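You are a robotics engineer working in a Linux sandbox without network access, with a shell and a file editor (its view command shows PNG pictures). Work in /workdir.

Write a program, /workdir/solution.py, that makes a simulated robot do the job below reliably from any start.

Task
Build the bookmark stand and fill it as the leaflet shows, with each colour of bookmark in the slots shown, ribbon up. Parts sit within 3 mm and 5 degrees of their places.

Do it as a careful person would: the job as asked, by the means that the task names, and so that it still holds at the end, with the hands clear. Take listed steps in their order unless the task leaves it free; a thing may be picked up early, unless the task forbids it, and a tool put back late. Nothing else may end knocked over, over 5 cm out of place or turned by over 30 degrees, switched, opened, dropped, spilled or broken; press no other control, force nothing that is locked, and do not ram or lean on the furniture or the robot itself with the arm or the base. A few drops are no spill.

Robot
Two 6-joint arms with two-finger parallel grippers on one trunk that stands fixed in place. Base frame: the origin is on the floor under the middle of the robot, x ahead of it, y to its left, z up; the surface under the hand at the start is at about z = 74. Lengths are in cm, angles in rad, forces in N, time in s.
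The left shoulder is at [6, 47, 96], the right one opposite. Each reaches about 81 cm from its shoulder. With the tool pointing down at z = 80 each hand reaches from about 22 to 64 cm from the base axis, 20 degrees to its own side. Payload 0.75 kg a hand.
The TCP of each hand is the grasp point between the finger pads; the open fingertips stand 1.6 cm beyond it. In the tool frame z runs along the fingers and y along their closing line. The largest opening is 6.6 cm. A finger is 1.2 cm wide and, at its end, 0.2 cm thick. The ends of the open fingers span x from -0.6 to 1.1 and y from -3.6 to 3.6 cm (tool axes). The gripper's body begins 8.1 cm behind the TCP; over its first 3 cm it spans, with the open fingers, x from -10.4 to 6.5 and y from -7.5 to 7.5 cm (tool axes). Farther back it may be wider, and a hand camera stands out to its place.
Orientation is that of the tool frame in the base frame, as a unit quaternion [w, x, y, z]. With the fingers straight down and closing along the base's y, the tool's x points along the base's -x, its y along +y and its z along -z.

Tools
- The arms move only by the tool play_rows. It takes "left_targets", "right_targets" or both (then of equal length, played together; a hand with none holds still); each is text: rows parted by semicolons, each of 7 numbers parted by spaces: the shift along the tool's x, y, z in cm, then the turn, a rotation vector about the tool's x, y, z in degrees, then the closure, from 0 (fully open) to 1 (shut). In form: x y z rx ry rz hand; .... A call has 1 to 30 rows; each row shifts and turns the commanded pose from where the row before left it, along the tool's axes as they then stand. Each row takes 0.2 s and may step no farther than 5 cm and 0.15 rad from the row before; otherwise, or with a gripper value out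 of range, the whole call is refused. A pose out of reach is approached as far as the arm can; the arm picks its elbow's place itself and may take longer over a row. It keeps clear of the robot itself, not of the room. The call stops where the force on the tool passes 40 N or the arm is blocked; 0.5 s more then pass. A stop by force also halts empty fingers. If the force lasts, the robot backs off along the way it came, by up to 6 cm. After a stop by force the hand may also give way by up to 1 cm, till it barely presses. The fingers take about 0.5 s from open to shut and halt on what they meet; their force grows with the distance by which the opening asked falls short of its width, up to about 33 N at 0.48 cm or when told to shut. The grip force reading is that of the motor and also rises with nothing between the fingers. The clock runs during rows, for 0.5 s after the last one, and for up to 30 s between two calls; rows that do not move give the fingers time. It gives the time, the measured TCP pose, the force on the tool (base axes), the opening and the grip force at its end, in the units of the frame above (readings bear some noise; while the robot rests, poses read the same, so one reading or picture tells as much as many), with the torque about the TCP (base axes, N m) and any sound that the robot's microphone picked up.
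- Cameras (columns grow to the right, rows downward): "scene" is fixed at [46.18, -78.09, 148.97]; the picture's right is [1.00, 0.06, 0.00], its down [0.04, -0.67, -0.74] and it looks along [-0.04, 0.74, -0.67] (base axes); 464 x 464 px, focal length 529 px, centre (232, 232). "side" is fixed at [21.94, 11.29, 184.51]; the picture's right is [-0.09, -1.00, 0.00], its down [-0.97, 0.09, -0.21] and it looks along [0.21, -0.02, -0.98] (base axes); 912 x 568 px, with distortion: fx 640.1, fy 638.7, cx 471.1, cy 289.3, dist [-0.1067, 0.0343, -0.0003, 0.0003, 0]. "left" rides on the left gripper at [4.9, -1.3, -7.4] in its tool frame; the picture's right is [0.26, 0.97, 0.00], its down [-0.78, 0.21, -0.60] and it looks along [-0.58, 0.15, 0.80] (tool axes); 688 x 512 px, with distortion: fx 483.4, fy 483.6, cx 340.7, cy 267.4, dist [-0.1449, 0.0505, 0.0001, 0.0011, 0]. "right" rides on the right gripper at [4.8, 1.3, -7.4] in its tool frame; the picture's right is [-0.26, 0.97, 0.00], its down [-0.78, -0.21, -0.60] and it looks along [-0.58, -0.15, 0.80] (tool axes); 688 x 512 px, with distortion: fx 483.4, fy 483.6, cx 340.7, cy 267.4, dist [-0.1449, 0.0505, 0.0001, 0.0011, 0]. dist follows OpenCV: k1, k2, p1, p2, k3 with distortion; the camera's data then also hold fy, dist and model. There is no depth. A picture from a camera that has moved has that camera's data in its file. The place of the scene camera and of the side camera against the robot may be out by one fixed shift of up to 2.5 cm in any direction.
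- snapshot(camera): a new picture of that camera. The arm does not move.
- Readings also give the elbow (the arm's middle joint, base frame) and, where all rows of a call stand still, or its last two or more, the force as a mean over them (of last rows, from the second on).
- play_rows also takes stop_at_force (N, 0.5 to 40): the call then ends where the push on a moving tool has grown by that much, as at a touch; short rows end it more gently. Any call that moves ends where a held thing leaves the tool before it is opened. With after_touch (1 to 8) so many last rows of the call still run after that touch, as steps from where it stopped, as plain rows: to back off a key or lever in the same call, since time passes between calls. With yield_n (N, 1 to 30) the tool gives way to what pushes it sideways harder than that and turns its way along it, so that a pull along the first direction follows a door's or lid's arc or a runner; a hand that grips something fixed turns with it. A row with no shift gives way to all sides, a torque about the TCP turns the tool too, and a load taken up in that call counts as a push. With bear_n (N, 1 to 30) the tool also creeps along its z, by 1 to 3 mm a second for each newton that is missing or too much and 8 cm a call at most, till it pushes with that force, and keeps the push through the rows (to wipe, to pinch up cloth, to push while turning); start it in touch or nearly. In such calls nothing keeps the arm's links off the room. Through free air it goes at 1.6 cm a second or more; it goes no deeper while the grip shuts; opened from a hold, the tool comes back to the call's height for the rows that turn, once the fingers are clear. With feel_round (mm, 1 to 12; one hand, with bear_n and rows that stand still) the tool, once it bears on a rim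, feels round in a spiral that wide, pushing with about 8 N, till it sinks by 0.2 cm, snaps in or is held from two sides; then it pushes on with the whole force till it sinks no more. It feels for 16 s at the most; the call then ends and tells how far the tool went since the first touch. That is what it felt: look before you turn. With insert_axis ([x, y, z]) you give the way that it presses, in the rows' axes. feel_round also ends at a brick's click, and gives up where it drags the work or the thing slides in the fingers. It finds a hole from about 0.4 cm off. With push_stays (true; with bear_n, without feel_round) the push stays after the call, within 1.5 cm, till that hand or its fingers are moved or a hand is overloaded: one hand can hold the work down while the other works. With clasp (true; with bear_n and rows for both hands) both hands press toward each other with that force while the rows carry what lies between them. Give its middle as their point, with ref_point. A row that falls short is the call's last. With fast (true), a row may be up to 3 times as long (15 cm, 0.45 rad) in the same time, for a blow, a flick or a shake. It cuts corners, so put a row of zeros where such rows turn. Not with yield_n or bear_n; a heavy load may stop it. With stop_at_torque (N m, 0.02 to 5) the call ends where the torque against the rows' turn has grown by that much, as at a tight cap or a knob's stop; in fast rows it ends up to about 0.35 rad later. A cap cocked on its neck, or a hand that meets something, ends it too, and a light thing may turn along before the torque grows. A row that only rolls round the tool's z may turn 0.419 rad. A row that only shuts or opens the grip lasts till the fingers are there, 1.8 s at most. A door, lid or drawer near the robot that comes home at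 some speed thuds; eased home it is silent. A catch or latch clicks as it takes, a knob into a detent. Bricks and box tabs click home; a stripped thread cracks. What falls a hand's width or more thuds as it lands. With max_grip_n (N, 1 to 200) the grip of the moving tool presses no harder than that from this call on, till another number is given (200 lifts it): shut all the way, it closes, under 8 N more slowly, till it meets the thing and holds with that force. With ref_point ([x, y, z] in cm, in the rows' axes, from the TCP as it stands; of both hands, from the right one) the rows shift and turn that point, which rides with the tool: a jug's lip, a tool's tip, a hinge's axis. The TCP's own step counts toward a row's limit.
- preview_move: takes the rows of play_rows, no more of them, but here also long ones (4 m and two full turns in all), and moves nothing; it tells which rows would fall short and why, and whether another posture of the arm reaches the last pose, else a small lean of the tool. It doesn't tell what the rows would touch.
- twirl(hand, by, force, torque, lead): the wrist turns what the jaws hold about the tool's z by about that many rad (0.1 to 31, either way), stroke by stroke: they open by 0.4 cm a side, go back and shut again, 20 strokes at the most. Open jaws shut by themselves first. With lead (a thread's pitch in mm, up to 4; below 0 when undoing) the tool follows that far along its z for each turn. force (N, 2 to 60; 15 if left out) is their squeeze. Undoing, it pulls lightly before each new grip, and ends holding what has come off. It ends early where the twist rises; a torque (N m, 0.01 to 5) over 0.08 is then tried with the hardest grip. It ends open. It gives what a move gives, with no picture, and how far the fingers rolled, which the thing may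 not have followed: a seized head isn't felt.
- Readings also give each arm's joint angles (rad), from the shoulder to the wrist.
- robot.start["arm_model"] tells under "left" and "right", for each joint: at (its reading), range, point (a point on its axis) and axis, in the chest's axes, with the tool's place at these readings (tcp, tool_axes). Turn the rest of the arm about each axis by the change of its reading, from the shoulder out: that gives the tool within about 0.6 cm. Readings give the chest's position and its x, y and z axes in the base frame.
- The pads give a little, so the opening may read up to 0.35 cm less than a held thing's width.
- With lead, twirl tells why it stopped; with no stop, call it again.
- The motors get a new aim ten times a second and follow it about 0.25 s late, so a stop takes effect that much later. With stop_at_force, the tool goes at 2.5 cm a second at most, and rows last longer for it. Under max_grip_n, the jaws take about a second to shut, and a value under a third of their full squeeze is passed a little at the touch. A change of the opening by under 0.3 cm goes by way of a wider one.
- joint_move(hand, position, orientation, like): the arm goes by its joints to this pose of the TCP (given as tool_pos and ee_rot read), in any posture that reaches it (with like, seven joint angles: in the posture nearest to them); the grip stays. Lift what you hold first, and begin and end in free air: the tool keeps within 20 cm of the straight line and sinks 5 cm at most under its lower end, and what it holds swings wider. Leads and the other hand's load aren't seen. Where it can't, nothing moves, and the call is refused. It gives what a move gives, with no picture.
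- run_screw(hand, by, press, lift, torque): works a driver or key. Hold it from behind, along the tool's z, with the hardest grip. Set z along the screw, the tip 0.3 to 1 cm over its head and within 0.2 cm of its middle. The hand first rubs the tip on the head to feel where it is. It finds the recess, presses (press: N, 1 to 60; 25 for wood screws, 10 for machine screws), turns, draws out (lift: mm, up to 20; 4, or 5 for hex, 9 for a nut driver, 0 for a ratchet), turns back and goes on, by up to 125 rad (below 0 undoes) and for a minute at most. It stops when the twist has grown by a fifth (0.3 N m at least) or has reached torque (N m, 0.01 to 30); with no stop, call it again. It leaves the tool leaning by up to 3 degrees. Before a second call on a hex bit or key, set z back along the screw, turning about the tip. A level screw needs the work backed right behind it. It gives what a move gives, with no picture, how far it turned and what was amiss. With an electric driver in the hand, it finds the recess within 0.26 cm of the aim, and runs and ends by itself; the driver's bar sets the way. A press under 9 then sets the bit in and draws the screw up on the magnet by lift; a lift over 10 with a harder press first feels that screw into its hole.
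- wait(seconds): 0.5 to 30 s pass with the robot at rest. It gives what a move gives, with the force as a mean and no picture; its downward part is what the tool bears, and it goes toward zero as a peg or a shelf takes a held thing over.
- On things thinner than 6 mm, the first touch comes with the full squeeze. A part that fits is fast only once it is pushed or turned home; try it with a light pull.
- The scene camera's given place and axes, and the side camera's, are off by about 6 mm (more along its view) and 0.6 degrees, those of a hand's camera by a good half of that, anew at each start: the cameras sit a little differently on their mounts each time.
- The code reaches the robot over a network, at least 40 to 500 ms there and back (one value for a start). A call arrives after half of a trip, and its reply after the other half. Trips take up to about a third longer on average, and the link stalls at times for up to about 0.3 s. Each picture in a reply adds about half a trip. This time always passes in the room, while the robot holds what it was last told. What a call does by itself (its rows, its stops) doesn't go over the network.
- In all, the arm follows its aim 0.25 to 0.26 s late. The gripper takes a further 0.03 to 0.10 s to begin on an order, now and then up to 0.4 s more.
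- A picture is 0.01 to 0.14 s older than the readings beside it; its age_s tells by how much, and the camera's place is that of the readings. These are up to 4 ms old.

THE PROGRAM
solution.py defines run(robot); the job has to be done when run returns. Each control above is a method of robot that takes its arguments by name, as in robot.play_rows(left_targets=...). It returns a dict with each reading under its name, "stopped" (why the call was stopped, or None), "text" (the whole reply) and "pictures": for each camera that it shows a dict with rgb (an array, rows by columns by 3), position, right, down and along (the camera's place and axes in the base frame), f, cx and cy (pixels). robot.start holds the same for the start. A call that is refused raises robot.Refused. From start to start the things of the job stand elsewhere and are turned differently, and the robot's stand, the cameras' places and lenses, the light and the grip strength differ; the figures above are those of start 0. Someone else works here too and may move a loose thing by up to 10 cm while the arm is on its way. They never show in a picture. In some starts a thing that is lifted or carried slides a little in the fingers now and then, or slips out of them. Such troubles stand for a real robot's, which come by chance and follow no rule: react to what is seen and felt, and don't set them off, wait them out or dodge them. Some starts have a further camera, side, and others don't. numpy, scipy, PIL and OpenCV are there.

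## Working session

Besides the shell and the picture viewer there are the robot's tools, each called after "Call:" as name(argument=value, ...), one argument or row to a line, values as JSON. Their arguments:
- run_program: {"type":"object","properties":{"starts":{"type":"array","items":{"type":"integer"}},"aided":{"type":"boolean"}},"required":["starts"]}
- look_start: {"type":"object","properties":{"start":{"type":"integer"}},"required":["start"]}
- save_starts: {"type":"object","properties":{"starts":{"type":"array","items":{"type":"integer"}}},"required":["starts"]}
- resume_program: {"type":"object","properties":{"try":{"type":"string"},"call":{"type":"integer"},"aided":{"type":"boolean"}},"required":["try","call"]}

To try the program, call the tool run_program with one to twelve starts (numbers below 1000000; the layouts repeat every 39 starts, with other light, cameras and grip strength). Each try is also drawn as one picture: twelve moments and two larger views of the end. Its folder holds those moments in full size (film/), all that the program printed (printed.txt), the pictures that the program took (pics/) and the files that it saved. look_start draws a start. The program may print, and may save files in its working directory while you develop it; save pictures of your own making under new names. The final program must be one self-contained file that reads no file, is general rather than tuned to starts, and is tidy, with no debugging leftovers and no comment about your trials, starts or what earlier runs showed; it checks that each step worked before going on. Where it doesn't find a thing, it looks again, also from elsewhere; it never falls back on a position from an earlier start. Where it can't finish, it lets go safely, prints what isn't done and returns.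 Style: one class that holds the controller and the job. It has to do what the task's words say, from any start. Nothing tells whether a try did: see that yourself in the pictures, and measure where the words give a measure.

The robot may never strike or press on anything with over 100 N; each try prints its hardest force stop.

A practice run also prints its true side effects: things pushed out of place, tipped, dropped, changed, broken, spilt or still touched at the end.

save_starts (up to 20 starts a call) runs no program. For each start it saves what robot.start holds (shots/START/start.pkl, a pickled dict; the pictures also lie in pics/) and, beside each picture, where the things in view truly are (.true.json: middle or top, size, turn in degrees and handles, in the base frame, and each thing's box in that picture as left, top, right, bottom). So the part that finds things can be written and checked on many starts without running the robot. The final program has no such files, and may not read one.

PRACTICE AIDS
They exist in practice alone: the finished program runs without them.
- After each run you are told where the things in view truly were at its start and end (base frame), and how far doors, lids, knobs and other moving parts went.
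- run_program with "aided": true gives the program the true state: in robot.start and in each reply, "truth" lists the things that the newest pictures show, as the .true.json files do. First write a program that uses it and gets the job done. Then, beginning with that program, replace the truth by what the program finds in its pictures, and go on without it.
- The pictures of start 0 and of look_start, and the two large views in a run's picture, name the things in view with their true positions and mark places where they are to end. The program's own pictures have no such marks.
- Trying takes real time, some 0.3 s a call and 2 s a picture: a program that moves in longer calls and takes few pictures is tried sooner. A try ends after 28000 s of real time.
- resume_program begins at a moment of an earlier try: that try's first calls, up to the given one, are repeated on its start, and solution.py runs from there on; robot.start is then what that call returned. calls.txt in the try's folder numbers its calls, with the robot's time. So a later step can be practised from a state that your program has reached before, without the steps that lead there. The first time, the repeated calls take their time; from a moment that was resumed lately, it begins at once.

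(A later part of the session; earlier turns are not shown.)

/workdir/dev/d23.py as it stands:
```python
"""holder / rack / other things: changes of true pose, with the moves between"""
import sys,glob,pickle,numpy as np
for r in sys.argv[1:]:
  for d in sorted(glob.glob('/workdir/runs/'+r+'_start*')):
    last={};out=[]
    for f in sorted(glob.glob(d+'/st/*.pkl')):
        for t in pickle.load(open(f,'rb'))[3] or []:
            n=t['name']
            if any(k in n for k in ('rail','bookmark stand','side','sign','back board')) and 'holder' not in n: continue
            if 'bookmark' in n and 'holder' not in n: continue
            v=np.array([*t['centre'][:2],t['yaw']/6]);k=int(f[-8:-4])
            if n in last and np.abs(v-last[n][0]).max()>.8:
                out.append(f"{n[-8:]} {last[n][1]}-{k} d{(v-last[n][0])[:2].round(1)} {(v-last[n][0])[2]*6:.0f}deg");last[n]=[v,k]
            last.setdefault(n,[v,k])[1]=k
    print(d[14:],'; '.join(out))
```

```bash
cd /workdir/dev; cat build.py; cat geo.py; cat vis.py
```

```text
"""build.py [tail.py]  -> dev/sol.py (library) and solution.py (= library + tail); 'final' strips dev lines"""
import sys,os,re
D='/workdir/dev/'
s=open(D+'geo.py').read()
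for f in ['parts','arm','vis','core','plan','find','job']:
    if os.path.exists(D+f+'.py'):
        t=open(D+f+'.py').read().split('#---\n',1)[1]
        s+=t if t.startswith('\n') else '\n\n'+t
open(D+'sol.py','w').write(s)
if sys.argv[1:]==['final']:
    s=''.join(l for l in s.splitlines(True) if '#DEV' not in l and 'self.note(' not in l)
    s=re.sub(r'\n\n\n(    \S)',r'\n\n\1',s)
    open('/workdir/solution.py','w').write(s)
elif sys.argv[1:]:
    open('/workdir/solution.py','w').write(s+''.join('\n\n'+open(D+f).read().split('#---\n',1)[-1] for f in ['hook.py']+[a for a in sys.argv[1:] if a!='dev']))
"""Builds the bookmark stand and fills it, guided by the two hand cameras."""
from itertools import product
from types import SimpleNamespace as Record

import cv2
import numpy as np
from numpy.linalg import inv, norm
from scipy.optimize import linear_sum_assignment
from scipy.spatial.distance import cdist
from scipy.spatial.transform import Rotation


# ---------------------------------------------------------------- poses

def frame(position=(0, 0, 0), rotation=None):
    pose = np.eye(4)
    pose[:3, 3] = position
    if rotation is not None:
        pose[:3, :3] = rotation
    return pose


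def frames(positions, rotations):
    poses = np.tile(np.eye(4), (len(positions), 1, 1))
    poses[:, :3, 3], poses[:, :3, :3] = positions, rotations
    return poses


def raised(pose, height):
    return frame((0, 0, height)) @ pose


def turn(axis, degrees):
    return Rotation.from_euler(axis, degrees, degrees=True).as_matrix()


def flat(x, y, z, yaw=0.0):
    return frame((x, y, z), turn("z", yaw))


def yaw_of(pose):
    return np.degrees(np.arctan2(pose[1, 0], pose[0, 0]))


def wrap(degrees, period=360.0):
    return (degrees + period / 2) % period - period / 2


def apply(pose, points):
    return np.asarray(points, float) @ pose[:3, :3].T + pose[:3, 3]


def twist(vector):
    """The pose for a shift (cm) and a rotation vector (rad)."""
    return frame(vector[:3], cv2.Rodrigues(np.array(vector[3:], float))[0])


def untwist(pose):
    return np.concatenate([pose[:3, 3], Rotation.from_matrix(pose[:3, :3]).as_rotvec()])


def skew(v):
    return np.array([[0, -v[2], v[1]], [v[2], 0, -v[0]], [-v[1], v[0], 0]])


def adjoint(pose):
    """Maps a small twist in the pose's own axes to the same motion in its parent's axes."""
    rotation = pose[:3, :3]
    return np.block([[rotation, skew(pose[:3, 3]) @ rotation], [np.zeros((3, 3)), rotation]])


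def spread(x, y, z, about_x, about_y, about_z):
    """The covariance of a twist from its deviations in cm and degrees."""
    return np.diag(np.square([x, y, z, *np.radians([about_x, about_y, about_z])]))


# ---------------------------------------------------------------- shapes

def prism(outline, y0, y1):
    """Edges of an anticlockwise (x, z) outline drawn out along y: ends, face normals, convexity."""
    points = np.array([(x, 0.0, z) for x, z in outline])
    steps = np.roll(points, -1, 0) - points
    normals = np.stack([steps[:, 2], 0 * steps[:, 1], -steps[:, 0]], 1) / norm(steps, axis=1)[:, None]
    y = np.array([0.0, 1, 0])
    edges = []
    for i, (point, step, normal) in enumerate(zip(points, steps, normals)):
        edges.append((point + y0 * y, point + step + y0 * y, normal, -y, True))
        edges.append((point + y1 * y, point + step + y1 * y, normal, y, True))
        edges.append((point + y0 * y, point + y1 * y, normal, normals[i - 1], step @ normals[i - 1] < 0))
    return edges


def block(x0, x1, y0, y1, z0, z1):
    return prism([(x0, z0), (x1, z0), (x1, z1), (x0, z1)], y0, y1)


def rim(x0, x1, y0, y1, z):
    """The edges round the mouth of a slot."""
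    corners = np.array([(x0, y0, z), (x1, y0, z), (x1, y1, z), (x0, y1, z)], float)
    up = np.array([0.0, 0, 1])
    return [(a, b, up, np.cross(up, b - a) / norm(b - a), True) for a, b in zip(corners, np.roll(corners, -1, 0))]


def box_distance(points, low, high):
    """The distance from points to the nearest of some boxes; negative inside."""
    beyond = np.maximum(low - points[..., None, :], points[..., None, :] - high)
    return (norm(np.maximum(beyond, 0), axis=-1) + np.minimum(beyond.max(-1), 0)).min(-1)


def box_corners(low, high):
    return np.array([(x, y, z) for x in (low[0], high[0]) for y in (low[1], high[1]) for z in (low[2], high[2])])


def shape(edges, solids, colour, spacing=0.3, rounding=0.0):
    """Sample points along the edges, with boxes (x0, x1, y0, y1, z0, z1) that hide what is behind."""
    rows = []
    for a, b, first, second, convex in edges:
        count = max(1, int(norm(b - a) / spacing))
        for part in (np.arange(count) + 0.5) / count:
            rows.append([*(a + part * (b - a)), *((b - a) / norm(b - a)), *first, *second, convex, count])
    rows = np.array(rows, float)
    solids = np.array(solids, float).reshape(-1, 3, 2)
    return Record(points=rows[:, :3], along=rows[:, 3:6], first=rows[:, 6:9], second=rows[:, 9:12],
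                  convex=rows[:, 12] > 0, weight=np.clip(np.sqrt(12 / rows[:, 13]), 0.35, 1.5),
                  low=solids[..., 0], high=solids[..., 1], colour=colour, rounding=rounding,
                  probes=rows[np.unique(np.floor(rows[:, :3] / 2.2), axis=0, return_index=True)[1], :3], roll=0)


def tipped(body, degrees):
    """The pose that rolls a shape about its x axis and rests it on the origin."""
    points = body.points @ turn("x", degrees).T
    low, high = points.min(0), points.max(0)
    return frame((0, -(low[1] + high[1]) / 2, -low[2]), turn("x", degrees))


def rolled(body, degrees):
    """A shape as it lies after rolling over by right angles."""
    pose = tipped(body, degrees)
    corners = apply(pose, [body.low, body.high])
    directions = {key: getattr(body, key) @ pose[:3, :3].T for key in ("along", "first", "second")}
    return Record(**{**vars(body), **directions, "points": apply(pose, body.points), "roll": degrees,
                     "probes": apply(pose, body.probes), "low": corners.min(0), "high": corners.max(0)})
from parts import *
#---
# ---------------------------------------------------------------- pictures

# Each material is a stretch in (log red/green, log blue/green), from pale to deep, and a width.
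MAT = np.array([-0.223, -0.154], np.float32)
COLOURS = {
    "mat": ((-0.27, -0.15), (-0.19, -0.15), 0.05),
    "white": ((-0.07, -0.13), (0.05, -0.09), 0.06),
    "grey": ((-0.1, -0.13), (0.05, -0.07), 0.12),
    "pine": ((-0.01, -0.25), (0.2, -0.48), 0.075),
    "ply": ((0.08, -0.3), (0.26, -0.6), 0.075),
    "orange": ((0.29, -0.35), (0.55, -0.7), 0.07),
    "rose": ((0.16, -0.06), (0.4, -0.03), 0.07),
    "sky": ((-0.06, 0.02), (-0.14, 0.16), 0.06),
    "green": ((-0.17, -0.19), (-0.52, -0.17), 0.07),
    "pink": ((0.17, -0.05), (0.62, 0.13), 0.08),
    "yellow": ((0.08, -0.7), (0.13, -1.5), 0.11),
    "blue": ((-0.18, 0.07), (-0.44, 0.32), 0.08),
}
BLOOM = 0.5  # pixels by which blur and exposure may swell or shrink an outline


def likeness(chroma, colour):
    """From 0 to 1, how well chroma values fit a colour, or any of several parted by spaces. Glare fits all by half."""
    best = 0.6 * chroma[..., 2] * (colour != "mat")
    for name in colour.split():
        pale, deep, width = (np.float32(value) for value in COLOURS[name])
        run, offset = deep - pale, chroma[..., :2] - pale
        offset = offset - np.clip(offset @ run / (run @ run), 0, 1)[..., None] * run
        best = np.maximum(best, np.exp(-0.5 * (offset[..., 0] ** 2 + offset[..., 1] ** 2) / width ** 2))
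    return best


def camera_pose(picture):
    axes = np.array([picture["right"], picture["down"], picture["along"]]).T
    return frame(picture["position"], Rotation.from_matrix(axes).as_matrix())


def develop(picture, cast):
    """Shading, chroma and the robot's dark parts; the mat's known colour gives the colour cast."""
    rgb = picture["rgb"].astype(np.float32)
    soft = cv2.GaussianBlur(rgb, (0, 0), 1.2)
    logs = np.log(soft + 2)
    chroma = logs[..., ::2] - logs[..., 1:2]
    lit = (soft[::4, ::4, 1] > 75) & (soft[::4, ::4, 1] < 245)
    some, greens = chroma[::4, ::4][lit], soft[::4, ::4, 1][lit]
    middle, light = (MAT, 140.0) if cast is None else (MAT + cast.tint, cast.light)
    for radius in (0.13, 0.09, 0.05) if cast is None else (0.06, 0.04):
        near = norm(some - middle, axis=1) < radius
        if near.sum() > 1500:
            middle, light = np.median(some[near], 0), np.median(greens[near])
    chroma = chroma - (middle - MAT)
    dark = (soft[..., 1] < 0.58 * light) & (norm(chroma - np.float32([-0.02, -0.1]), axis=2) < 0.15)
    dark = cv2.morphologyEx(dark.astype(np.uint8), cv2.MORPH_CLOSE, np.ones((5, 5)))
    _, labels, stats, _ = cv2.connectedComponentsWithStats(cv2.morphologyEx(dark, cv2.MORPH_OPEN, np.ones((9, 9))))
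    covered = ((stats[:, 4] > 5000)[labels] & (labels > 0)).astype(np.uint8)
    glare = np.clip((soft.min(2) - 200) / 30, 0, 1)
    return Record(shade=cv2.GaussianBlur(16 * np.sqrt(rgb), (0, 0), 0.8), chroma=np.dstack([chroma, glare]),
                  covered=covered, cast=Record(tint=middle - MAT, light=light),
                  focal=np.array([picture["f"], picture.get("fy", picture["f"])]),
                  centre=np.array([picture["cx"], picture["cy"]]), size=np.array(rgb.shape[1::-1]),
                  distortion=picture.get("dist", np.zeros(5)))


def project(view, points):
    """Pixels of points given in the camera's axes; those well out of its view go far off the picture."""
    depth = np.maximum(points[..., 2], 1e-3)
    x, y = np.clip(points[..., 0] / depth, -2, 2), np.clip(points[..., 1] / depth, -2, 2)
    k1, k2, p1, p2 = view.distortion[:4]
    r2 = x * x + y * y
    gain = 1 + k1 * r2 + k2 * r2 * r2 + 2 * p1 * y + 2 * p2 * x
    return np.stack([x * gain + p2 * r2, y * gain + p1 * r2], -1) * view.focal + view.centre


def in_picture(view, pixels, border=3):
    return ((pixels > border) & (pixels < view.size - 1 - border)).all(-1)


def pick(image, pixels):
    index = np.clip(np.rint(pixels).astype(int), 0, np.array(image.shape[1::-1]) - 1)
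    return image[index[..., 1], index[..., 0]]


def hidden(points, scene):
    """Which points lie behind a solid of the scene, a list of shapes and poses in the camera's axes."""
    behind = np.zeros(len(points), bool)
    for body, pose in scene:
        if not len(body.low):
            continue
        eye, rays = inv(pose)[:3, 3], points @ pose[:3, :3] + 1e-9
        index = np.arange(len(points))
        for low, high in ((body.low.min(0)[None], body.high.max(0)[None]), (body.low + 0.02, body.high - 0.02)):
            a, b = (low - eye) / rays[index, None], (high - eye) / rays[index, None]
            enter, leave = np.minimum(a, b).max(2), np.maximum(a, b).min(2)
            index = index[((enter < leave) & (enter < 1) & (leave > 0)).any(1)]
        behind[index] = True
    return behind


def visible_edges(view, body, pose, scene):
    """The edge samples of a shape that the camera sees, with the normal in the picture pointing off its face."""
    sight = inv(pose)[:3, 3] - body.points
    sight /= norm(sight, axis=1)[:, None]
    first, second = (sight * body.first).sum(1), (sight * body.second).sum(1)
    outline = np.minimum(first, second) < 0.02
    bulge = np.where(outline[:, None], np.abs(second)[:, None] * body.first + np.abs(first)[:, None] * body.second,
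                     body.first + body.second)
    bulge /= norm(bulge, axis=1)[:, None] + 1e-9
    points = apply(pose, body.points + body.rounding * (bulge - body.first - body.second))
    pixels = project(view, points)
    striped = (np.abs(body.along[:, 0]) > 0.9) & (body.colour == "blue")
    turned_up = ((np.where(body.convex, np.maximum(first, second), np.minimum(first, second)) > 0.02)
                 & (np.abs((sight * body.along).sum(1)) < 0.995) & (outline | ~striped))
    index = np.flatnonzero(turned_up & in_picture(view, pixels) & (pick(view.covered, pixels) == 0))
    share = len(index) / max(turned_up.sum(), 1)
    index = index[~hidden(points[index], scene)]
    points, pixels = points[index], pixels[index]
    slope = np.stack([project(view, points + 1e-3 * axis) - pixels for axis in np.eye(3)], 2) * 1e3
    along = np.einsum("nij,nj->ni", slope, body.along[index] @ pose[:3, :3].T)
    length = norm(along, axis=1)
    normal = along[:, ::-1] * (-1, 1) / length[:, None]
    gradient = np.einsum("nij,ni->nj", slope, normal)
    off_face = np.where((first > second)[index, None], body.second[index], body.first[index]) @ pose[:3, :3].T
    sign = np.where((gradient * off_face).sum(1) < 0, -1, 1)[:, None]
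    return Record(points=points, pixels=pixels, normal=normal * sign, gradient=gradient * sign,
                  outline=outline[index], share=share, striped=striped[index],
                  weight=body.weight[index] * np.minimum(1, length / 15))


def edge_profiles(view, edges, colour, reach):
    """Across each edge sample: the contrast, how much it looks like an edge, and how the colours fit."""
    steps = np.arange(-reach - 3, reach + 4)[None, :, None]
    line = edges.pixels[:, None] + steps * edges.normal[:, None]
    along = (edges.normal[:, ::-1] * (-1, 1))[:, None]

    def read(image, shift=0):
        return cv2.remap(image, (line + shift * along).astype(np.float32), None, cv2.INTER_LINEAR,
                         borderMode=cv2.BORDER_REPLICATE)

    before, after = read(view.shade, -1.5), read(view.shade, 1.5)
    mean = (before + read(view.shade) + after) / 3
    contrast = norm(mean[:, 4:-2] - mean[:, 2:-4], axis=2) / 2
    clean = np.maximum(contrast - 0.4 * norm(before - after, axis=2)[:, 3:-3], 0)
    like = likeness(read(view.chroma), colour)
    inner, outer = np.maximum(like[:, :-6], like[:, 1:-5]), like[:, 6:]
    fitting = (0.3 + 0.7 * inner) * (1 - 0.4 * outer * edges.outline[:, None])
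    if edges.striped.any():  # a blue bookmark's stripes look like its ends, so these are told by where the blue stops
        blue = cv2.morphologyEx(cv2.blur(mean[..., 2] - mean[..., 0], (3, 1)), cv2.MORPH_CLOSE, np.ones((1, 7)))
        drop = (np.maximum(blue[:, 2:-4] - blue[:, 4:-2], 0)[edges.striped] / 12) ** 2
        contrast[edges.striped], clean[edges.striped], fitting[edges.striped] = drop, drop, 1
    strength = 0.7 * clean ** 2 / (clean ** 2 + 4) + 0.3 * clean / (clean + 12)
    strength[(pick(view.covered, line) > 0)[:, 3:-3] | ~in_picture(view, line)[:, 3:-3]] = 0.15
    return contrast, strength, strength * fitting, inner


def scatter_search(appeal, weight, slopes, doubt, offset, rng):
    """The twist within the doubt that puts most edge samples on edges, by ever narrower random draws."""
    reach = appeal.shape[1] // 2
    some = rng.permutation(len(appeal))[:350]
    appeal, slopes = appeal[some].astype(np.float32), slopes[some]
    weight = weight[some] * min(weight.sum(), 80) / weight[some].sum()
    rows, firmness = np.arange(len(some)) * appeal.shape[1], inv(doubt)
    best, cloud = -offset[None], 1.5 * doubt
    for blur in reach / 9 * 0.7 ** np.arange(7):
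        draws = best[rng.integers(len(best), size=1000)] + rng.normal(size=(1000, 6)) @ np.linalg.cholesky(cloud).T
        draws[:len(best)] = best
        columns = np.clip(draws @ slopes.T + reach + 0.5, 0, 2 * reach).astype(np.int32)
        score = cv2.GaussianBlur(appeal, (0, 1), max(blur, 0.6)).ravel()[rows + columns] @ weight
        score -= 0.25 * (((draws + offset) @ firmness) * (draws + offset)).sum(1)
        best = draws[np.argsort(-score)[:30]]
        cloud = 0.6 * np.cov(best.T) + 0.04 * cloud
    return best[0]


def fit_edges(view, members, pose, doubt, scene, rng):
    """Fits a rigid group of shapes, expected at a pose in the camera's axes, to the picture's edges."""
    offset, fit = np.zeros(6), None
    for stage in range(5):
        placed = [(body, pose @ twist(offset) @ local) for body, local in members]
        groups = [(body, visible_edges(view, body, where, scene + placed)) for body, where in placed]
        groups = [(body, edges) for body, edges in groups if len(edges.points)]
        if sum(edges.weight.sum() for _, edges in groups) < 6:
            return None
        points, gradient, weight, outline = (np.concatenate([getattr(edges, key) for _, edges in groups])
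                                             for key in ("points", "gradient", "weight", "outline"))
        slopes = np.hstack([gradient, np.cross(points, gradient)]) @ adjoint(pose @ twist(offset))
        blur = np.percentile(np.sqrt(((slopes @ doubt) * slopes).sum(1)), 90)
        wide = stage == 0 and blur > 1.2 or stage == 1 and blur > 8
        reach = int(np.clip(3.5 * blur, 6, 14 if stage else 100)) if wide else 3
        contrast, strength, appeal, inner = (np.concatenate(part) for part in zip(
            *(edge_profiles(view, edges, body.colour, reach) for body, edges in groups)))
        if wide:
            narrowed = doubt if stage == 0 else inv(inv(doubt) + slopes.T @ slopes / (6 * len(slopes)))
            step = scatter_search(appeal, weight, slopes, narrowed, 0 * offset, rng)
            offset = untwist(twist(offset) @ twist(step))
            continue
        peaks = (contrast[:, 1:-1] >= contrast[:, 2:]) & (contrast[:, 1:-1] > contrast[:, :-2])
        rows = np.arange(len(peaks))
        at = 1 + np.argmax(peaks * appeal[:, 1:-1] * np.exp(-np.arange(1 - reach, reach) ** 2 / 8), 1)
        found = peaks[rows, at - 1]
        low, top, high = (contrast[rows, at + k] for k in (-1, 0, 1))
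        miss = np.where(found, at - reach + 0.5 * (low - high) / np.minimum(low - 2 * top + high, -1e-6), 0)
        step = np.zeros(6)
        for width in (1.5, 1.0, 0.8, 0.8):
            trust = weight * found * appeal[rows, at] / (1 + ((miss - slopes @ step) / width) ** 2) ** 2
            swelling = trust * outline / np.sqrt(trust @ outline + BLOOM ** -2)
            pull = slopes.T * trust - np.outer(slopes.T @ swelling, swelling)
            information = pull @ slopes
            step = np.linalg.solve(information + inv(doubt), pull @ miss - inv(doubt) @ offset)
        offset = untwist(twist(offset) @ twist(step))
        on_edge = found & (strength[rows, at] > 0.3) & (np.abs(miss - slopes @ step) < 1.1)
        settled = fit is not None or np.abs(slopes @ step).max() < 0.7
        across = weight[:, None] * slopes[:, :3] ** 2 / (slopes[:, :3] ** 2).sum(1)[:, None]
        fit = Record(pose=pose @ twist(offset), information=information, amount=weight.sum(),
                     weakest=((on_edge @ across + 1.5) / (across.sum(0) + 3)).min(),
                     edges=np.average(on_edge, weights=weight), colour=np.average(inner[:, reach], weights=weight),
                     share=sum(edges.share for _, edges in groups) / len(members),
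                     surprise=np.sqrt(offset @ inv(doubt) @ offset))
        if settled:
            break
    return fit


def surface_points(body, count, rng):
    """Random points on the faces of a shape's boxes, the underside left out."""
    size = body.high - body.low
    area = (size.prod(1)[:, None] / size * (2, 2, 1)).ravel()
    box, axis = np.divmod(rng.choice(len(area), count, p=area / area.sum()), 3)
    where = rng.uniform(0.04, 0.96, (count, 3))
    where[np.arange(count), axis] = np.where(axis == 2, 1, rng.integers(2, size=count))
    return body.low[box] + where * size[box]


def paint(mask, view, corners):
    """Marks the outline of a convex solid, given in the camera's axes."""
    if (corners[:, 2] > 1).all():
        cv2.fillConvexPoly(mask, cv2.convexHull(project(view, corners).astype(np.int32)), 1)


def search_colours(view, camera, taken, members, rest, rng, count):
    """The likeliest places on the table of a group of shapes that rests in a given attitude, by colour alone."""
    patches = [(body.colour, apply(rest @ local, surface_points(body, 16 if index else 90, rng)))
               for index, (body, local) in enumerate(members)]
    corners = apply(rest, members[0][0].points)
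    low, high = corners.min(0), corners.max(0)
    ring = rng.uniform(-1, 1, (40, 2))
    ring[np.arange(40), np.arange(40) % 2] = np.where(np.arange(40) % 4 < 2, 1, -1)
    ring = np.c_[(low + high)[:2] / 2 + ring * ((high - low)[:2] / 2 + 2), np.full(40, low[2] + 0.5)]
    chroma, free = view.chroma[::2, ::2], (view.covered | taken)[::2, ::2] == 0
    like = {colour: likeness(chroma, colour) for colour in {"mat"} | {colour for colour, _ in patches}}
    strange = 1 - np.max([like[colour] for colour, _ in patches], 0)
    layers = [((like[colour] * (1 - like["mat"]) - 0.7 * like["mat"] - 0.25 * strange) * free, points)
              for colour, points in patches]
    layers.append((-like[patches[0][0]] * free, ring))

    def look_up(image, points):
        pixels = project(view, apply(inv(camera), points))
        return pick(image, pixels / 2) * in_picture(view, pixels)

    def score(spots):
        rotations, shifts = turn("z", spots[:, 2:]).transpose(0, 2, 1), (spots * (1, 1, 0))[:, None]
        own, *riders, around = (look_up(image, points @ rotations + shifts).mean(1) for image, points in layers)
        riders = np.mean(riders or [own], 0)
        return 0.15 * (own + riders) + 0.7 * np.minimum(own, riders) + around

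    spots = rng.uniform((18, -60, -180), (68, 65, 180), (40000, 3))
    anchors = rng.choice(patches[0][1], len(spots))
    anchors = np.einsum("nij,nj->ni", turn("z", spots[:, 2:]), anchors) + spots * (1, 1, 0)
    lure = 1e-6 + np.maximum(look_up(layers[0][0], anchors), 0).astype(float)
    spots = spots[rng.choice(len(spots), 2000, p=lure / lure.sum())] + rng.normal(size=(2000, 3)) * (1, 1, 10)
    marks = score(spots)
    found = []
    for _ in range(count):
        best = spots[np.argmax(marks)]
        for step in (3, 2, 1.2, 0.6, 0.3):
            draws = np.vstack([best, best + step * rng.normal(size=(120, 3)) * (1, 1, 3)])
            scores = score(draws)
            best = draws[np.argmax(scores)]
        if scores.max() > 0.08:
            found.append(flat(best[0], best[1], 0, best[2]) @ rest)
        for spot in (best, spots[np.argmax(marks)]):
            marks[(norm(spots[:, :2] - spot[:2], axis=1) < 3) & (np.abs(wrap(spots[:, 2] - spot[2])) < 25)] = -np.inf
    return found
```

```bash
cd /workdir/dev; cat core.py
```

```text
from vis import *
from arm import *
#---
# ---------------------------------------------------------------- the robot and its job

HANDS = ("left", "right")
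OTHER = {"left": "right", "right": "left"}
HOME = {"left": frame((27, 42, 108), facing(-10)), "right": frame((27, -42, 108), facing(10))}
RAILS = ("rail 1", "rail 2")
BOOKMARKS = tuple(f"bookmark {number}" for number in range(1, 9))
PALETTE = ("green", "pink", "yellow", "blue")
LIGHT_GRIP, FULL_GRIP = 3, 200
WORKPLACE = flat(29, 4, TABLE, -90)  # where both arms reach all of the stand
SPHERE = Rotation.create_group("O").apply((0.36, 0.36, 0.86))

# Doubts about poses, as covariances.
JOINT_DOUBT = np.diag(np.radians([1.2, 0.6, 0.8, 3, 2, 3.3]) ** 2)  # the motors' readings
SLOP = spread(0.08, 0.08, 0.08, 0.2, 0.2, 0.2)  # the part of an arm's error that changes with its posture
JITTER = spread(0.012, 0.012, 0.012, 0.08, 0.08, 0.08)  # the fit of one shape to a picture
ROUGH = spread(0.1, 0.1, 0.1, 0.4, 0.4, 0.4)  # the fit of a group of shapes
FLATNESS = spread(0.01, 0.01, 0.02, 0.05, 0.05, 0.05)  # a thing that lies on the table
NUDGE = spread(0.12, 0.12, 0.001, 0.002, 0.002, 0.5)  # how far a touch slides it
SETTLING = spread(0.1, 0.1, 0.12, 2.0, 0.6, 0.5)  # a part that has just been let go
SEATED = spread(0.04, 0.04, 0.02, 2.0, 0.1, 0.2)  # a part in its place
SWAY = spread(0.005, 0.02, 0.005, 2.0, 0.05, 0.2)  # how far a bookmark tips in its slot


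class Trouble(Exception):
    """A step did not work."""


class BookmarkStand:
    """Controls both arms, keeps one joint estimate of arms, cameras and parts, and does the job."""

    def __init__(self, robot):
        self.robot = robot
        self.reading = robot.start
        self.rng = np.random.default_rng(0)
        self.nodes, self.doubt = {}, np.zeros((0, 0))
        self.links = {hand: arm_links(robot.start, hand) for hand in HANDS}
        self.arms, self.steps, self.misses = {}, leaflet_steps(), []
        self.votes = np.zeros((len(BOOKMARKS), len(PALETTE)))
        for hand in HANDS:
            links, tool = self.links[hand], self.read_tool(hand)
            picture = robot.start["pictures"].get(hand) or robot.snapshot(camera=hand)["pictures"][hand]
            self.arms[hand] = Record(links=links, angles=inverse(links, tool), offsets=np.zeros(6), command=tool,
                                     opening=WIDEST, learnt=np.zeros((2, 6)), way=np.zeros(6), in_step=False,
                                     grasp=None, mount=inv(tool) @ camera_pose(picture), view=develop(picture, None))
            self.add(hand + " shoulder", None, frame(links.shoulder), spread(0.4, 0.4, 0.3, 0.15, 0.15, 0.1))
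            self.add(hand + " joints", hand + " shoulder", np.eye(4), JOINT_DOUBT)
            self.add(hand + " flange", hand + " joints", np.eye(4), spread(0.15, 0.1, 0.15, 0.3, 0.3, 0.3))
            self.add(hand, hand + " flange", np.eye(4), SLOP)
            self.add(hand + " camera", hand, self.arms[hand].mount, spread(0.3, 0.3, 0.5, 0.3, 0.3, 0.4))
            self.pose_joints(hand)
            self.absorb(self.sensitivity(hand), np.diag([4.0, 4, 4, 0, 0, 0]), JITTER)
        self.lay_out_kit()

    def note(self, *items):  #DEV
        pass  #DEV

    # ------------------------------------------------------------ the estimate

    def add(self, name, parent, pose, doubt, body=None):
        """Enters a frame with its pose on its parent, or starts its estimate anew."""
        if name not in self.nodes:
            block = slice(len(self.doubt), len(self.doubt) + 6)
            self.nodes[name] = Record(block=block, gain=np.eye(6), shape=None, tumbled=False)
            self.doubt = np.pad(self.doubt, (0, 6))
        node = self.nodes[name]
        node.parent, node.pose, node.shape, node.lost = parent, pose, body or node.shape, False
        self.doubt[node.block] = self.doubt[:, node.block] = 0
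        self.doubt[node.block, node.block] = doubt

    def where(self, name):
        if name is None:
            return np.eye(4)
        return self.where(self.nodes[name].parent) @ self.nodes[name].pose

    def relative(self, name, origin):
        return inv(self.where(origin)) @ self.where(name)

    def sensitivity(self, name, origin=None):
        """How errors of the whole estimate move a frame against another, in its own axes."""
        if name is None:
            return np.zeros((6, len(self.doubt)))
        node = self.nodes[name]
        rows = adjoint(inv(node.pose)) @ self.sensitivity(node.parent)
        rows[:, node.block] += node.gain
        return rows if origin is None else rows - adjoint(self.relative(origin, name)) @ self.sensitivity(origin)

    def doubt_of(self, name, origin=None):
        rows = self.sensitivity(name, origin)
        return rows @ self.doubt @ rows.T

    def loosen(self, name, doubt):
        block = self.nodes[name].block
        self.doubt[block, block] += doubt

    def attach(self, name, parent, doubt):
        """Lets a thing ride on another frame from where it is now."""
        node = self.nodes[name]
        change = np.eye(len(self.doubt))
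        change[node.block] = self.sensitivity(name, parent)
        node.pose, node.parent = self.relative(name, parent), parent
        self.doubt = change @ self.doubt @ change.T
        self.loosen(name, doubt)

    def pose_joints(self, hand):
        arm, node = self.arms[hand], self.nodes[hand + " joints"]
        tool, node.gain, _ = forward(arm.links, arm.angles + arm.offsets)
        node.pose = frame(-arm.links.shoulder) @ tool

    def set_angles(self, hand, tool):
        """Takes in a read pose; the part of the arm's error that depends on posture fades with the way gone."""
        arm, node = self.arms[hand], self.nodes[hand]
        kept = np.exp(-separation(forward(arm.links, arm.angles)[0], tool) / 40)
        arm.angles = inverse(arm.links, tool)
        node.pose = twist(kept * untwist(node.pose))
        self.doubt[node.block] *= kept
        self.doubt[:, node.block] *= kept
        self.loosen(hand, (1 - kept ** 2) * SLOP)
        self.pose_joints(hand)

    def absorb(self, rows, information, noise):
        cross = self.doubt @ rows.T
        self.doubt -= cross @ information @ inv(np.eye(6) + (rows @ cross + noise) @ information) @ cross.T
        self.doubt = (self.doubt + self.doubt.T) / 2

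    def correct(self, name, origin, pose, information, noise):
        """Kalman update from the fitted pose of one frame on another."""
        rows, prior = self.sensitivity(name, origin), self.doubt_of(name, origin)
        expected = self.relative(name, origin)
        goal = expected @ twist(prior @ inv(prior + noise) @ untwist(inv(expected) @ pose))
        for _ in range(2):
            miss = untwist(inv(self.relative(name, origin)) @ goal)
            change = self.doubt @ rows.T @ np.linalg.solve(prior + 0.01 * noise, miss)
            for key, node in self.nodes.items():
                if key.endswith("joints"):
                    self.arms[key.split()[0]].offsets += change[node.block]
                    self.pose_joints(key.split()[0])
                else:
                    node.pose = node.pose @ twist(change[node.block])
        self.absorb(self.sensitivity(name, origin), information, noise)

    def lose(self, name):
        """Notes that a part has fallen; it is to be sought on the table below."""
        node, pose = self.nodes[name], self.where(name)
        lying = tipped(node.shape, 0 if name in RAILS else 90)
        self.add(name, None, flat(*pose[:2, 3], TABLE, yaw_of(pose)) @ lying, ROUGH)
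        node.lost, node.tumbled = True, name in RAILS

    def known(self, name):
        return name is None or not self.nodes[name].lost and self.known(self.nodes[name].parent)

    def things(self):
        return [name for name, node in self.nodes.items() if node.shape and self.known(name)]

    def family(self, name):
        """A thing and all that rides on it."""
        return [name] + [member for child, node in self.nodes.items() if node.parent == name and not node.lost
                         for member in self.family(child)]

    def held(self, hand):
        return next((name for name in self.things() if self.nodes[name].parent == hand), None)

    # ------------------------------------------------------------ seeing

    def snap(self, hand):
        """A new picture from a hand, with both grippers masked out."""
        arm = self.arms[hand]
        picture = self.robot.snapshot(camera=hand)["pictures"][hand]
        self.set_angles(hand, camera_pose(picture) @ inv(arm.mount))
        view = arm.view = develop(picture, arm.view.cast)
        view.camera, view.fits = hand + " camera", {}
        for owner in HANDS:
            for side in (-1, 1):
                corners = finger_corners(self.reading[owner + "_opening"], side)
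                corners = [*corners, *(1.7 * corners[4:] - 0.7 * corners[:4])]
                paint(view.covered, view, apply(self.relative(owner, view.camera), corners))
        other = OTHER[hand]
        balls = hand_balls(other, self.reading[other + "_opening"])
        centres, radii = arm_balls(self.links[other], self.where(other)[None], balls)
        for centre, radius in zip(apply(inv(self.where(view.camera)), centres[0, 6:]), radii[6:]):
            paint(view.covered, view, centre + 0.85 * radius * SPHERE)
        view.covered = cv2.dilate(view.covered, np.ones((9, 9)))
        return view

    def scene(self, view, without=()):
        return [(self.nodes[name].shape, self.relative(name, view.camera))
                for name in self.things() if name not in without]

    def try_fit(self, view, name, slack=JITTER, together=False, start=None):
        names = self.family(name) if together else [name]
        members = [(self.nodes[member].shape, self.relative(member, name)) for member in names]
        fit = fit_edges(view, members, self.relative(name, view.camera) if start is None else start,
                        self.doubt_of(name, view.camera) + slack, self.scene(view, names), self.rng)
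        if fit:
            fit.faint = self.nodes[name].shape.colour == "white"
            washed_out = not together and fit.edges > 0.6 and fit.colour > 0.08  # by sunlight or shadow
            fit.good = (fit.edges > (0.36 if fit.faint else 0.48) and (fit.colour > 0.3 or washed_out)
                        and fit.surprise < 6)
        return fit

    def update(self, view, names=None):
        """Fits the things in a picture one by one, the best known and best seen first."""
        scene, seen = self.scene(view), {}
        for name in names or self.things():
            pose = self.relative(name, view.camera)
            edges = visible_edges(view, self.nodes[name].shape, pose, scene)
            edge_on = name in BOOKMARKS and abs(inv(pose)[1, 3]) < 0.17 * norm(inv(pose)[:3, 3] - (0, 0, 7))
            if edges.weight.sum() > 6 and not edge_on:
                slopes = np.hstack([edges.gradient, np.cross(edges.points, edges.gradient)]) @ adjoint(pose)
                seen[name] = (edges.weight.sum(), slopes.T @ slopes / len(slopes))

        def blur(name):
            return np.sqrt((self.doubt_of(name, view.camera) * seen[name][1]).sum())

        def promise(name):
            return sum(seen[member][0] for member in self.family(name) if member in seen) / (3 + blur(name))

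        while seen:
            name = max(seen, key=promise)
            if blur(name) > 4 and len(self.family(name)) > 1:
                fit = self.try_fit(view, name, ROUGH, together=True)
                if fit and fit.good and fit.amount > 2 * blur(name):
                    self.correct(name, view.camera, fit.pose, fit.information, ROUGH)
            fit = self.try_fit(view, name) if seen[name][0] > min(1.5 * blur(name), 30) else None
            if fit:
                view.fits[name] = fit
                if blur(name) > 4 and fit.amount * (fit.edges - 0.45) < min(blur(name), 15):
                    fit.good = False  # a wide search finds so many edges by chance
                if fit.good:
                    self.correct(name, view.camera, fit.pose, fit.information, JITTER)
            del seen[name]
        return view

    def calibrate_camera(self, hand, view):
        """Finds where the camera sits on its hand from the outline of the open fingers."""
        bare = Record(**{**vars(view), "covered": 0 * view.covered})
        fits = [fit_edges(bare, [(fingers_shape(), np.eye(4))], self.relative(hand, view.camera),
                          self.doubt_of(hand, view.camera) + JITTER, [], self.rng) for _ in range(4)]
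        fit = max(filter(None, fits), key=lambda fit: fit.edges, default=None)
        if fit is None or fit.edges < 0.8:
            return False
        self.correct(hand, view.camera, fit.pose, fit.information / 4, JITTER)
        return True

    # ------------------------------------------------------------ moving

    def read_tool(self, hand):
        waist, shoulder, _, elbow, roll, pitch, spin = self.reading[hand + "_joint angles"]
        sign = self.links[hand].mirror
        angles = (sign * waist, shoulder, elbow - np.pi / 2, sign * roll, pitch, sign * spin)
        return forward(self.links[hand], angles)[0]

    def as_read(self, hand, poses):
        """The joint angles that will be read when the tool truly is at these poses."""
        arm = self.arms[hand]
        ideal = frame(arm.links.shoulder) @ inv(self.where(hand + " shoulder")) @ poses
        return inverse(arm.links, ideal @ self.relative(hand + " joints", hand)) - arm.offsets

    def play(self, hand, commands, **options):
        """Sends commanded poses as rows; tells whether they all ran."""
        arm = self.arms[hand]
        rows = []
        for command in commands:
            step = untwist(inv(arm.command) @ command)
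            count = int(max(norm(step[:3]) / 4.8, norm(step[3:]) / 0.145)) + 1
            for index in range(count):
                shift = twist(-step * index / count)[:3, :3] @ step[:3] / count
                rows.append([*shift, *np.degrees(step[3:] / count), 1 - arm.opening / WIDEST])
            arm.command = command
        for first in range(0, len(rows), 30):
            text = "; ".join(" ".join(f"{value:.4f}" for value in row) for row in rows[first:first + 30])
            self.reading = self.robot.play_rows(**{hand + "_targets": text}, **options)
            self.set_angles(hand, self.read_tool(hand))
            done = not self.reading["stopped"] and "out of reach" not in self.reading["text"]
            if not done:
                arm.command, arm.in_step = self.read_tool(hand), False
            self.check_hold(hand)
            if not done:
                break
        return done

    def check_hold(self, hand):
        """Notices a part that has left the fingers. Over the place it came from or goes to, it has fallen in there."""
        name, arm = self.held(hand), self.arms[hand]
        if name and not arm.opening and (self.reading[hand + "_opening"] < 0.1
                                         or "left the tool" in (self.reading["stopped"] or "")):
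            self.note("DROP", name, self.where(name), self.reading[hand + "_opening"], self.reading["text"][-200:])
            for parent, pose in arm.grasp.places:
                if parent and norm((self.relative(name, parent) - pose)[:3, 3] * (1, 1, 0.15)) < 0.7:
                    self.add(name, parent, pose, 4 * SETTLING)
                    break
            else:
                self.lose(name)
            raise Trouble(f"the {name} slipped out of the fingers")

    def renew_command(self, hand):
        """Rows only give steps, so after a call that fell short the aim is set outright. Needs free air."""
        arm = self.arms[hand]
        aim = forward(arm.links, arm.angles + joint_play(arm.links, arm.angles)[0])[0]
        try:
            self.reading = self.robot.joint_move(
                hand=hand, position=aim[:3, 3].tolist(), like=list(self.reading[hand + "_joint angles"]),
                orientation=np.roll(Rotation.from_matrix(aim[:3, :3]).as_quat(), 1).tolist())
        except self.robot.Refused:
            return
        self.set_angles(hand, self.read_tool(hand))
        arm.command, arm.in_step, arm.learnt = aim, not self.reading["stopped"], np.zeros((2, 6))

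    def follow(self, hand, poses, learn=True, hold=1, **options):
        """Runs through true tool poses, each joint's aim leading it by its sag and friction."""
        arm = self.arms[hand]
        turning = start = arm.angles
        spare = inverse(arm.links, arm.command) - start - joint_play(arm.links, start)[0]
        way, commands = np.zeros(6), []
        for angles in self.as_read(hand, np.array(poses)):
            moved = np.abs(angles - turning) > 6e-4
            way, turning = np.where(moved, np.sign(angles - turning), way), np.where(moved, angles, turning)
            sag, friction = joint_play(arm.links, angles)
            lead = np.where(way == 0, spare, way * friction + np.where(way > 0, *arm.learnt))
            commands.append(forward(arm.links, turning + sag + lead)[0])
        done = self.play(hand, commands + commands[-1:] * hold, **options)
        arm.way = np.where(way == 0, arm.way, way) * done
        if done and learn:
            short = np.clip(turning - arm.angles, -0.015, 0.015) * np.abs(way)
            arm.learnt = np.clip(arm.learnt + short * (0.4 + 0.15 * np.array([way, -way])), -0.04, 0.04)
        return done

    def move(self, hand, *goals, speed=3.0, **options):
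        """Moves along straight legs at so many cm a row."""
        poses = [self.where(hand)]
        for goal in goals:
            poses += list(between(poses[-1], goal, eased(separation(poses[-1], goal), speed)))
        return self.follow(hand, poses[1:], **options)

    def miss(self, hand, goal, points):
        """How far from their places some points that ride on the tool are, if the tool is to be at a goal."""
        return norm((apply(self.where(hand), points) - apply(goal, points)) * (1, 1, 0.5), axis=-1).max()

    def settle(self, hand, goal, points, tolerance=0.1):
        """Edges each joint the rest of the way; one that has to turn back first crosses its dead band."""
        arm = self.arms[hand]
        wanted = self.as_read(hand, goal)
        for _ in range(3):
            if self.miss(hand, goal, points) < tolerance:
                return True
            short, jacobian = wanted - arm.angles, forward(arm.links, wanted)[1]
            lever = norm(jacobian[:3].T[:, None] + np.cross(jacobian[3:].T[:, None], points), axis=2).max(1)
            way = np.sign(short) * (np.abs(short) * lever > 0.5 * tolerance)
            lead = np.abs(way) * (0.8 * short + 0.7 * (way - arm.way) * joint_play(arm.links, wanted)[1])
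            arm.way = np.where(way == 0, arm.way, way)
            if not self.play(hand, [forward(arm.links, inverse(arm.links, arm.command) + lead)[0]] * 2):
                break
        return self.miss(hand, goal, points) < tolerance

    def grip(self, hand, opening, **options):
        """Opens or shuts the fingers, each joint's aim amid its dead band so that the arm stays put."""
        arm = self.arms[hand]
        arm.opening, arm.way = opening, np.zeros(6)
        rest = arm.angles + joint_play(arm.links, arm.angles)[0] + arm.learnt.mean(0)
        self.play(hand, [forward(arm.links, rest)[0]] * 3, **options)
        return self.reading[hand + "_opening"]
```

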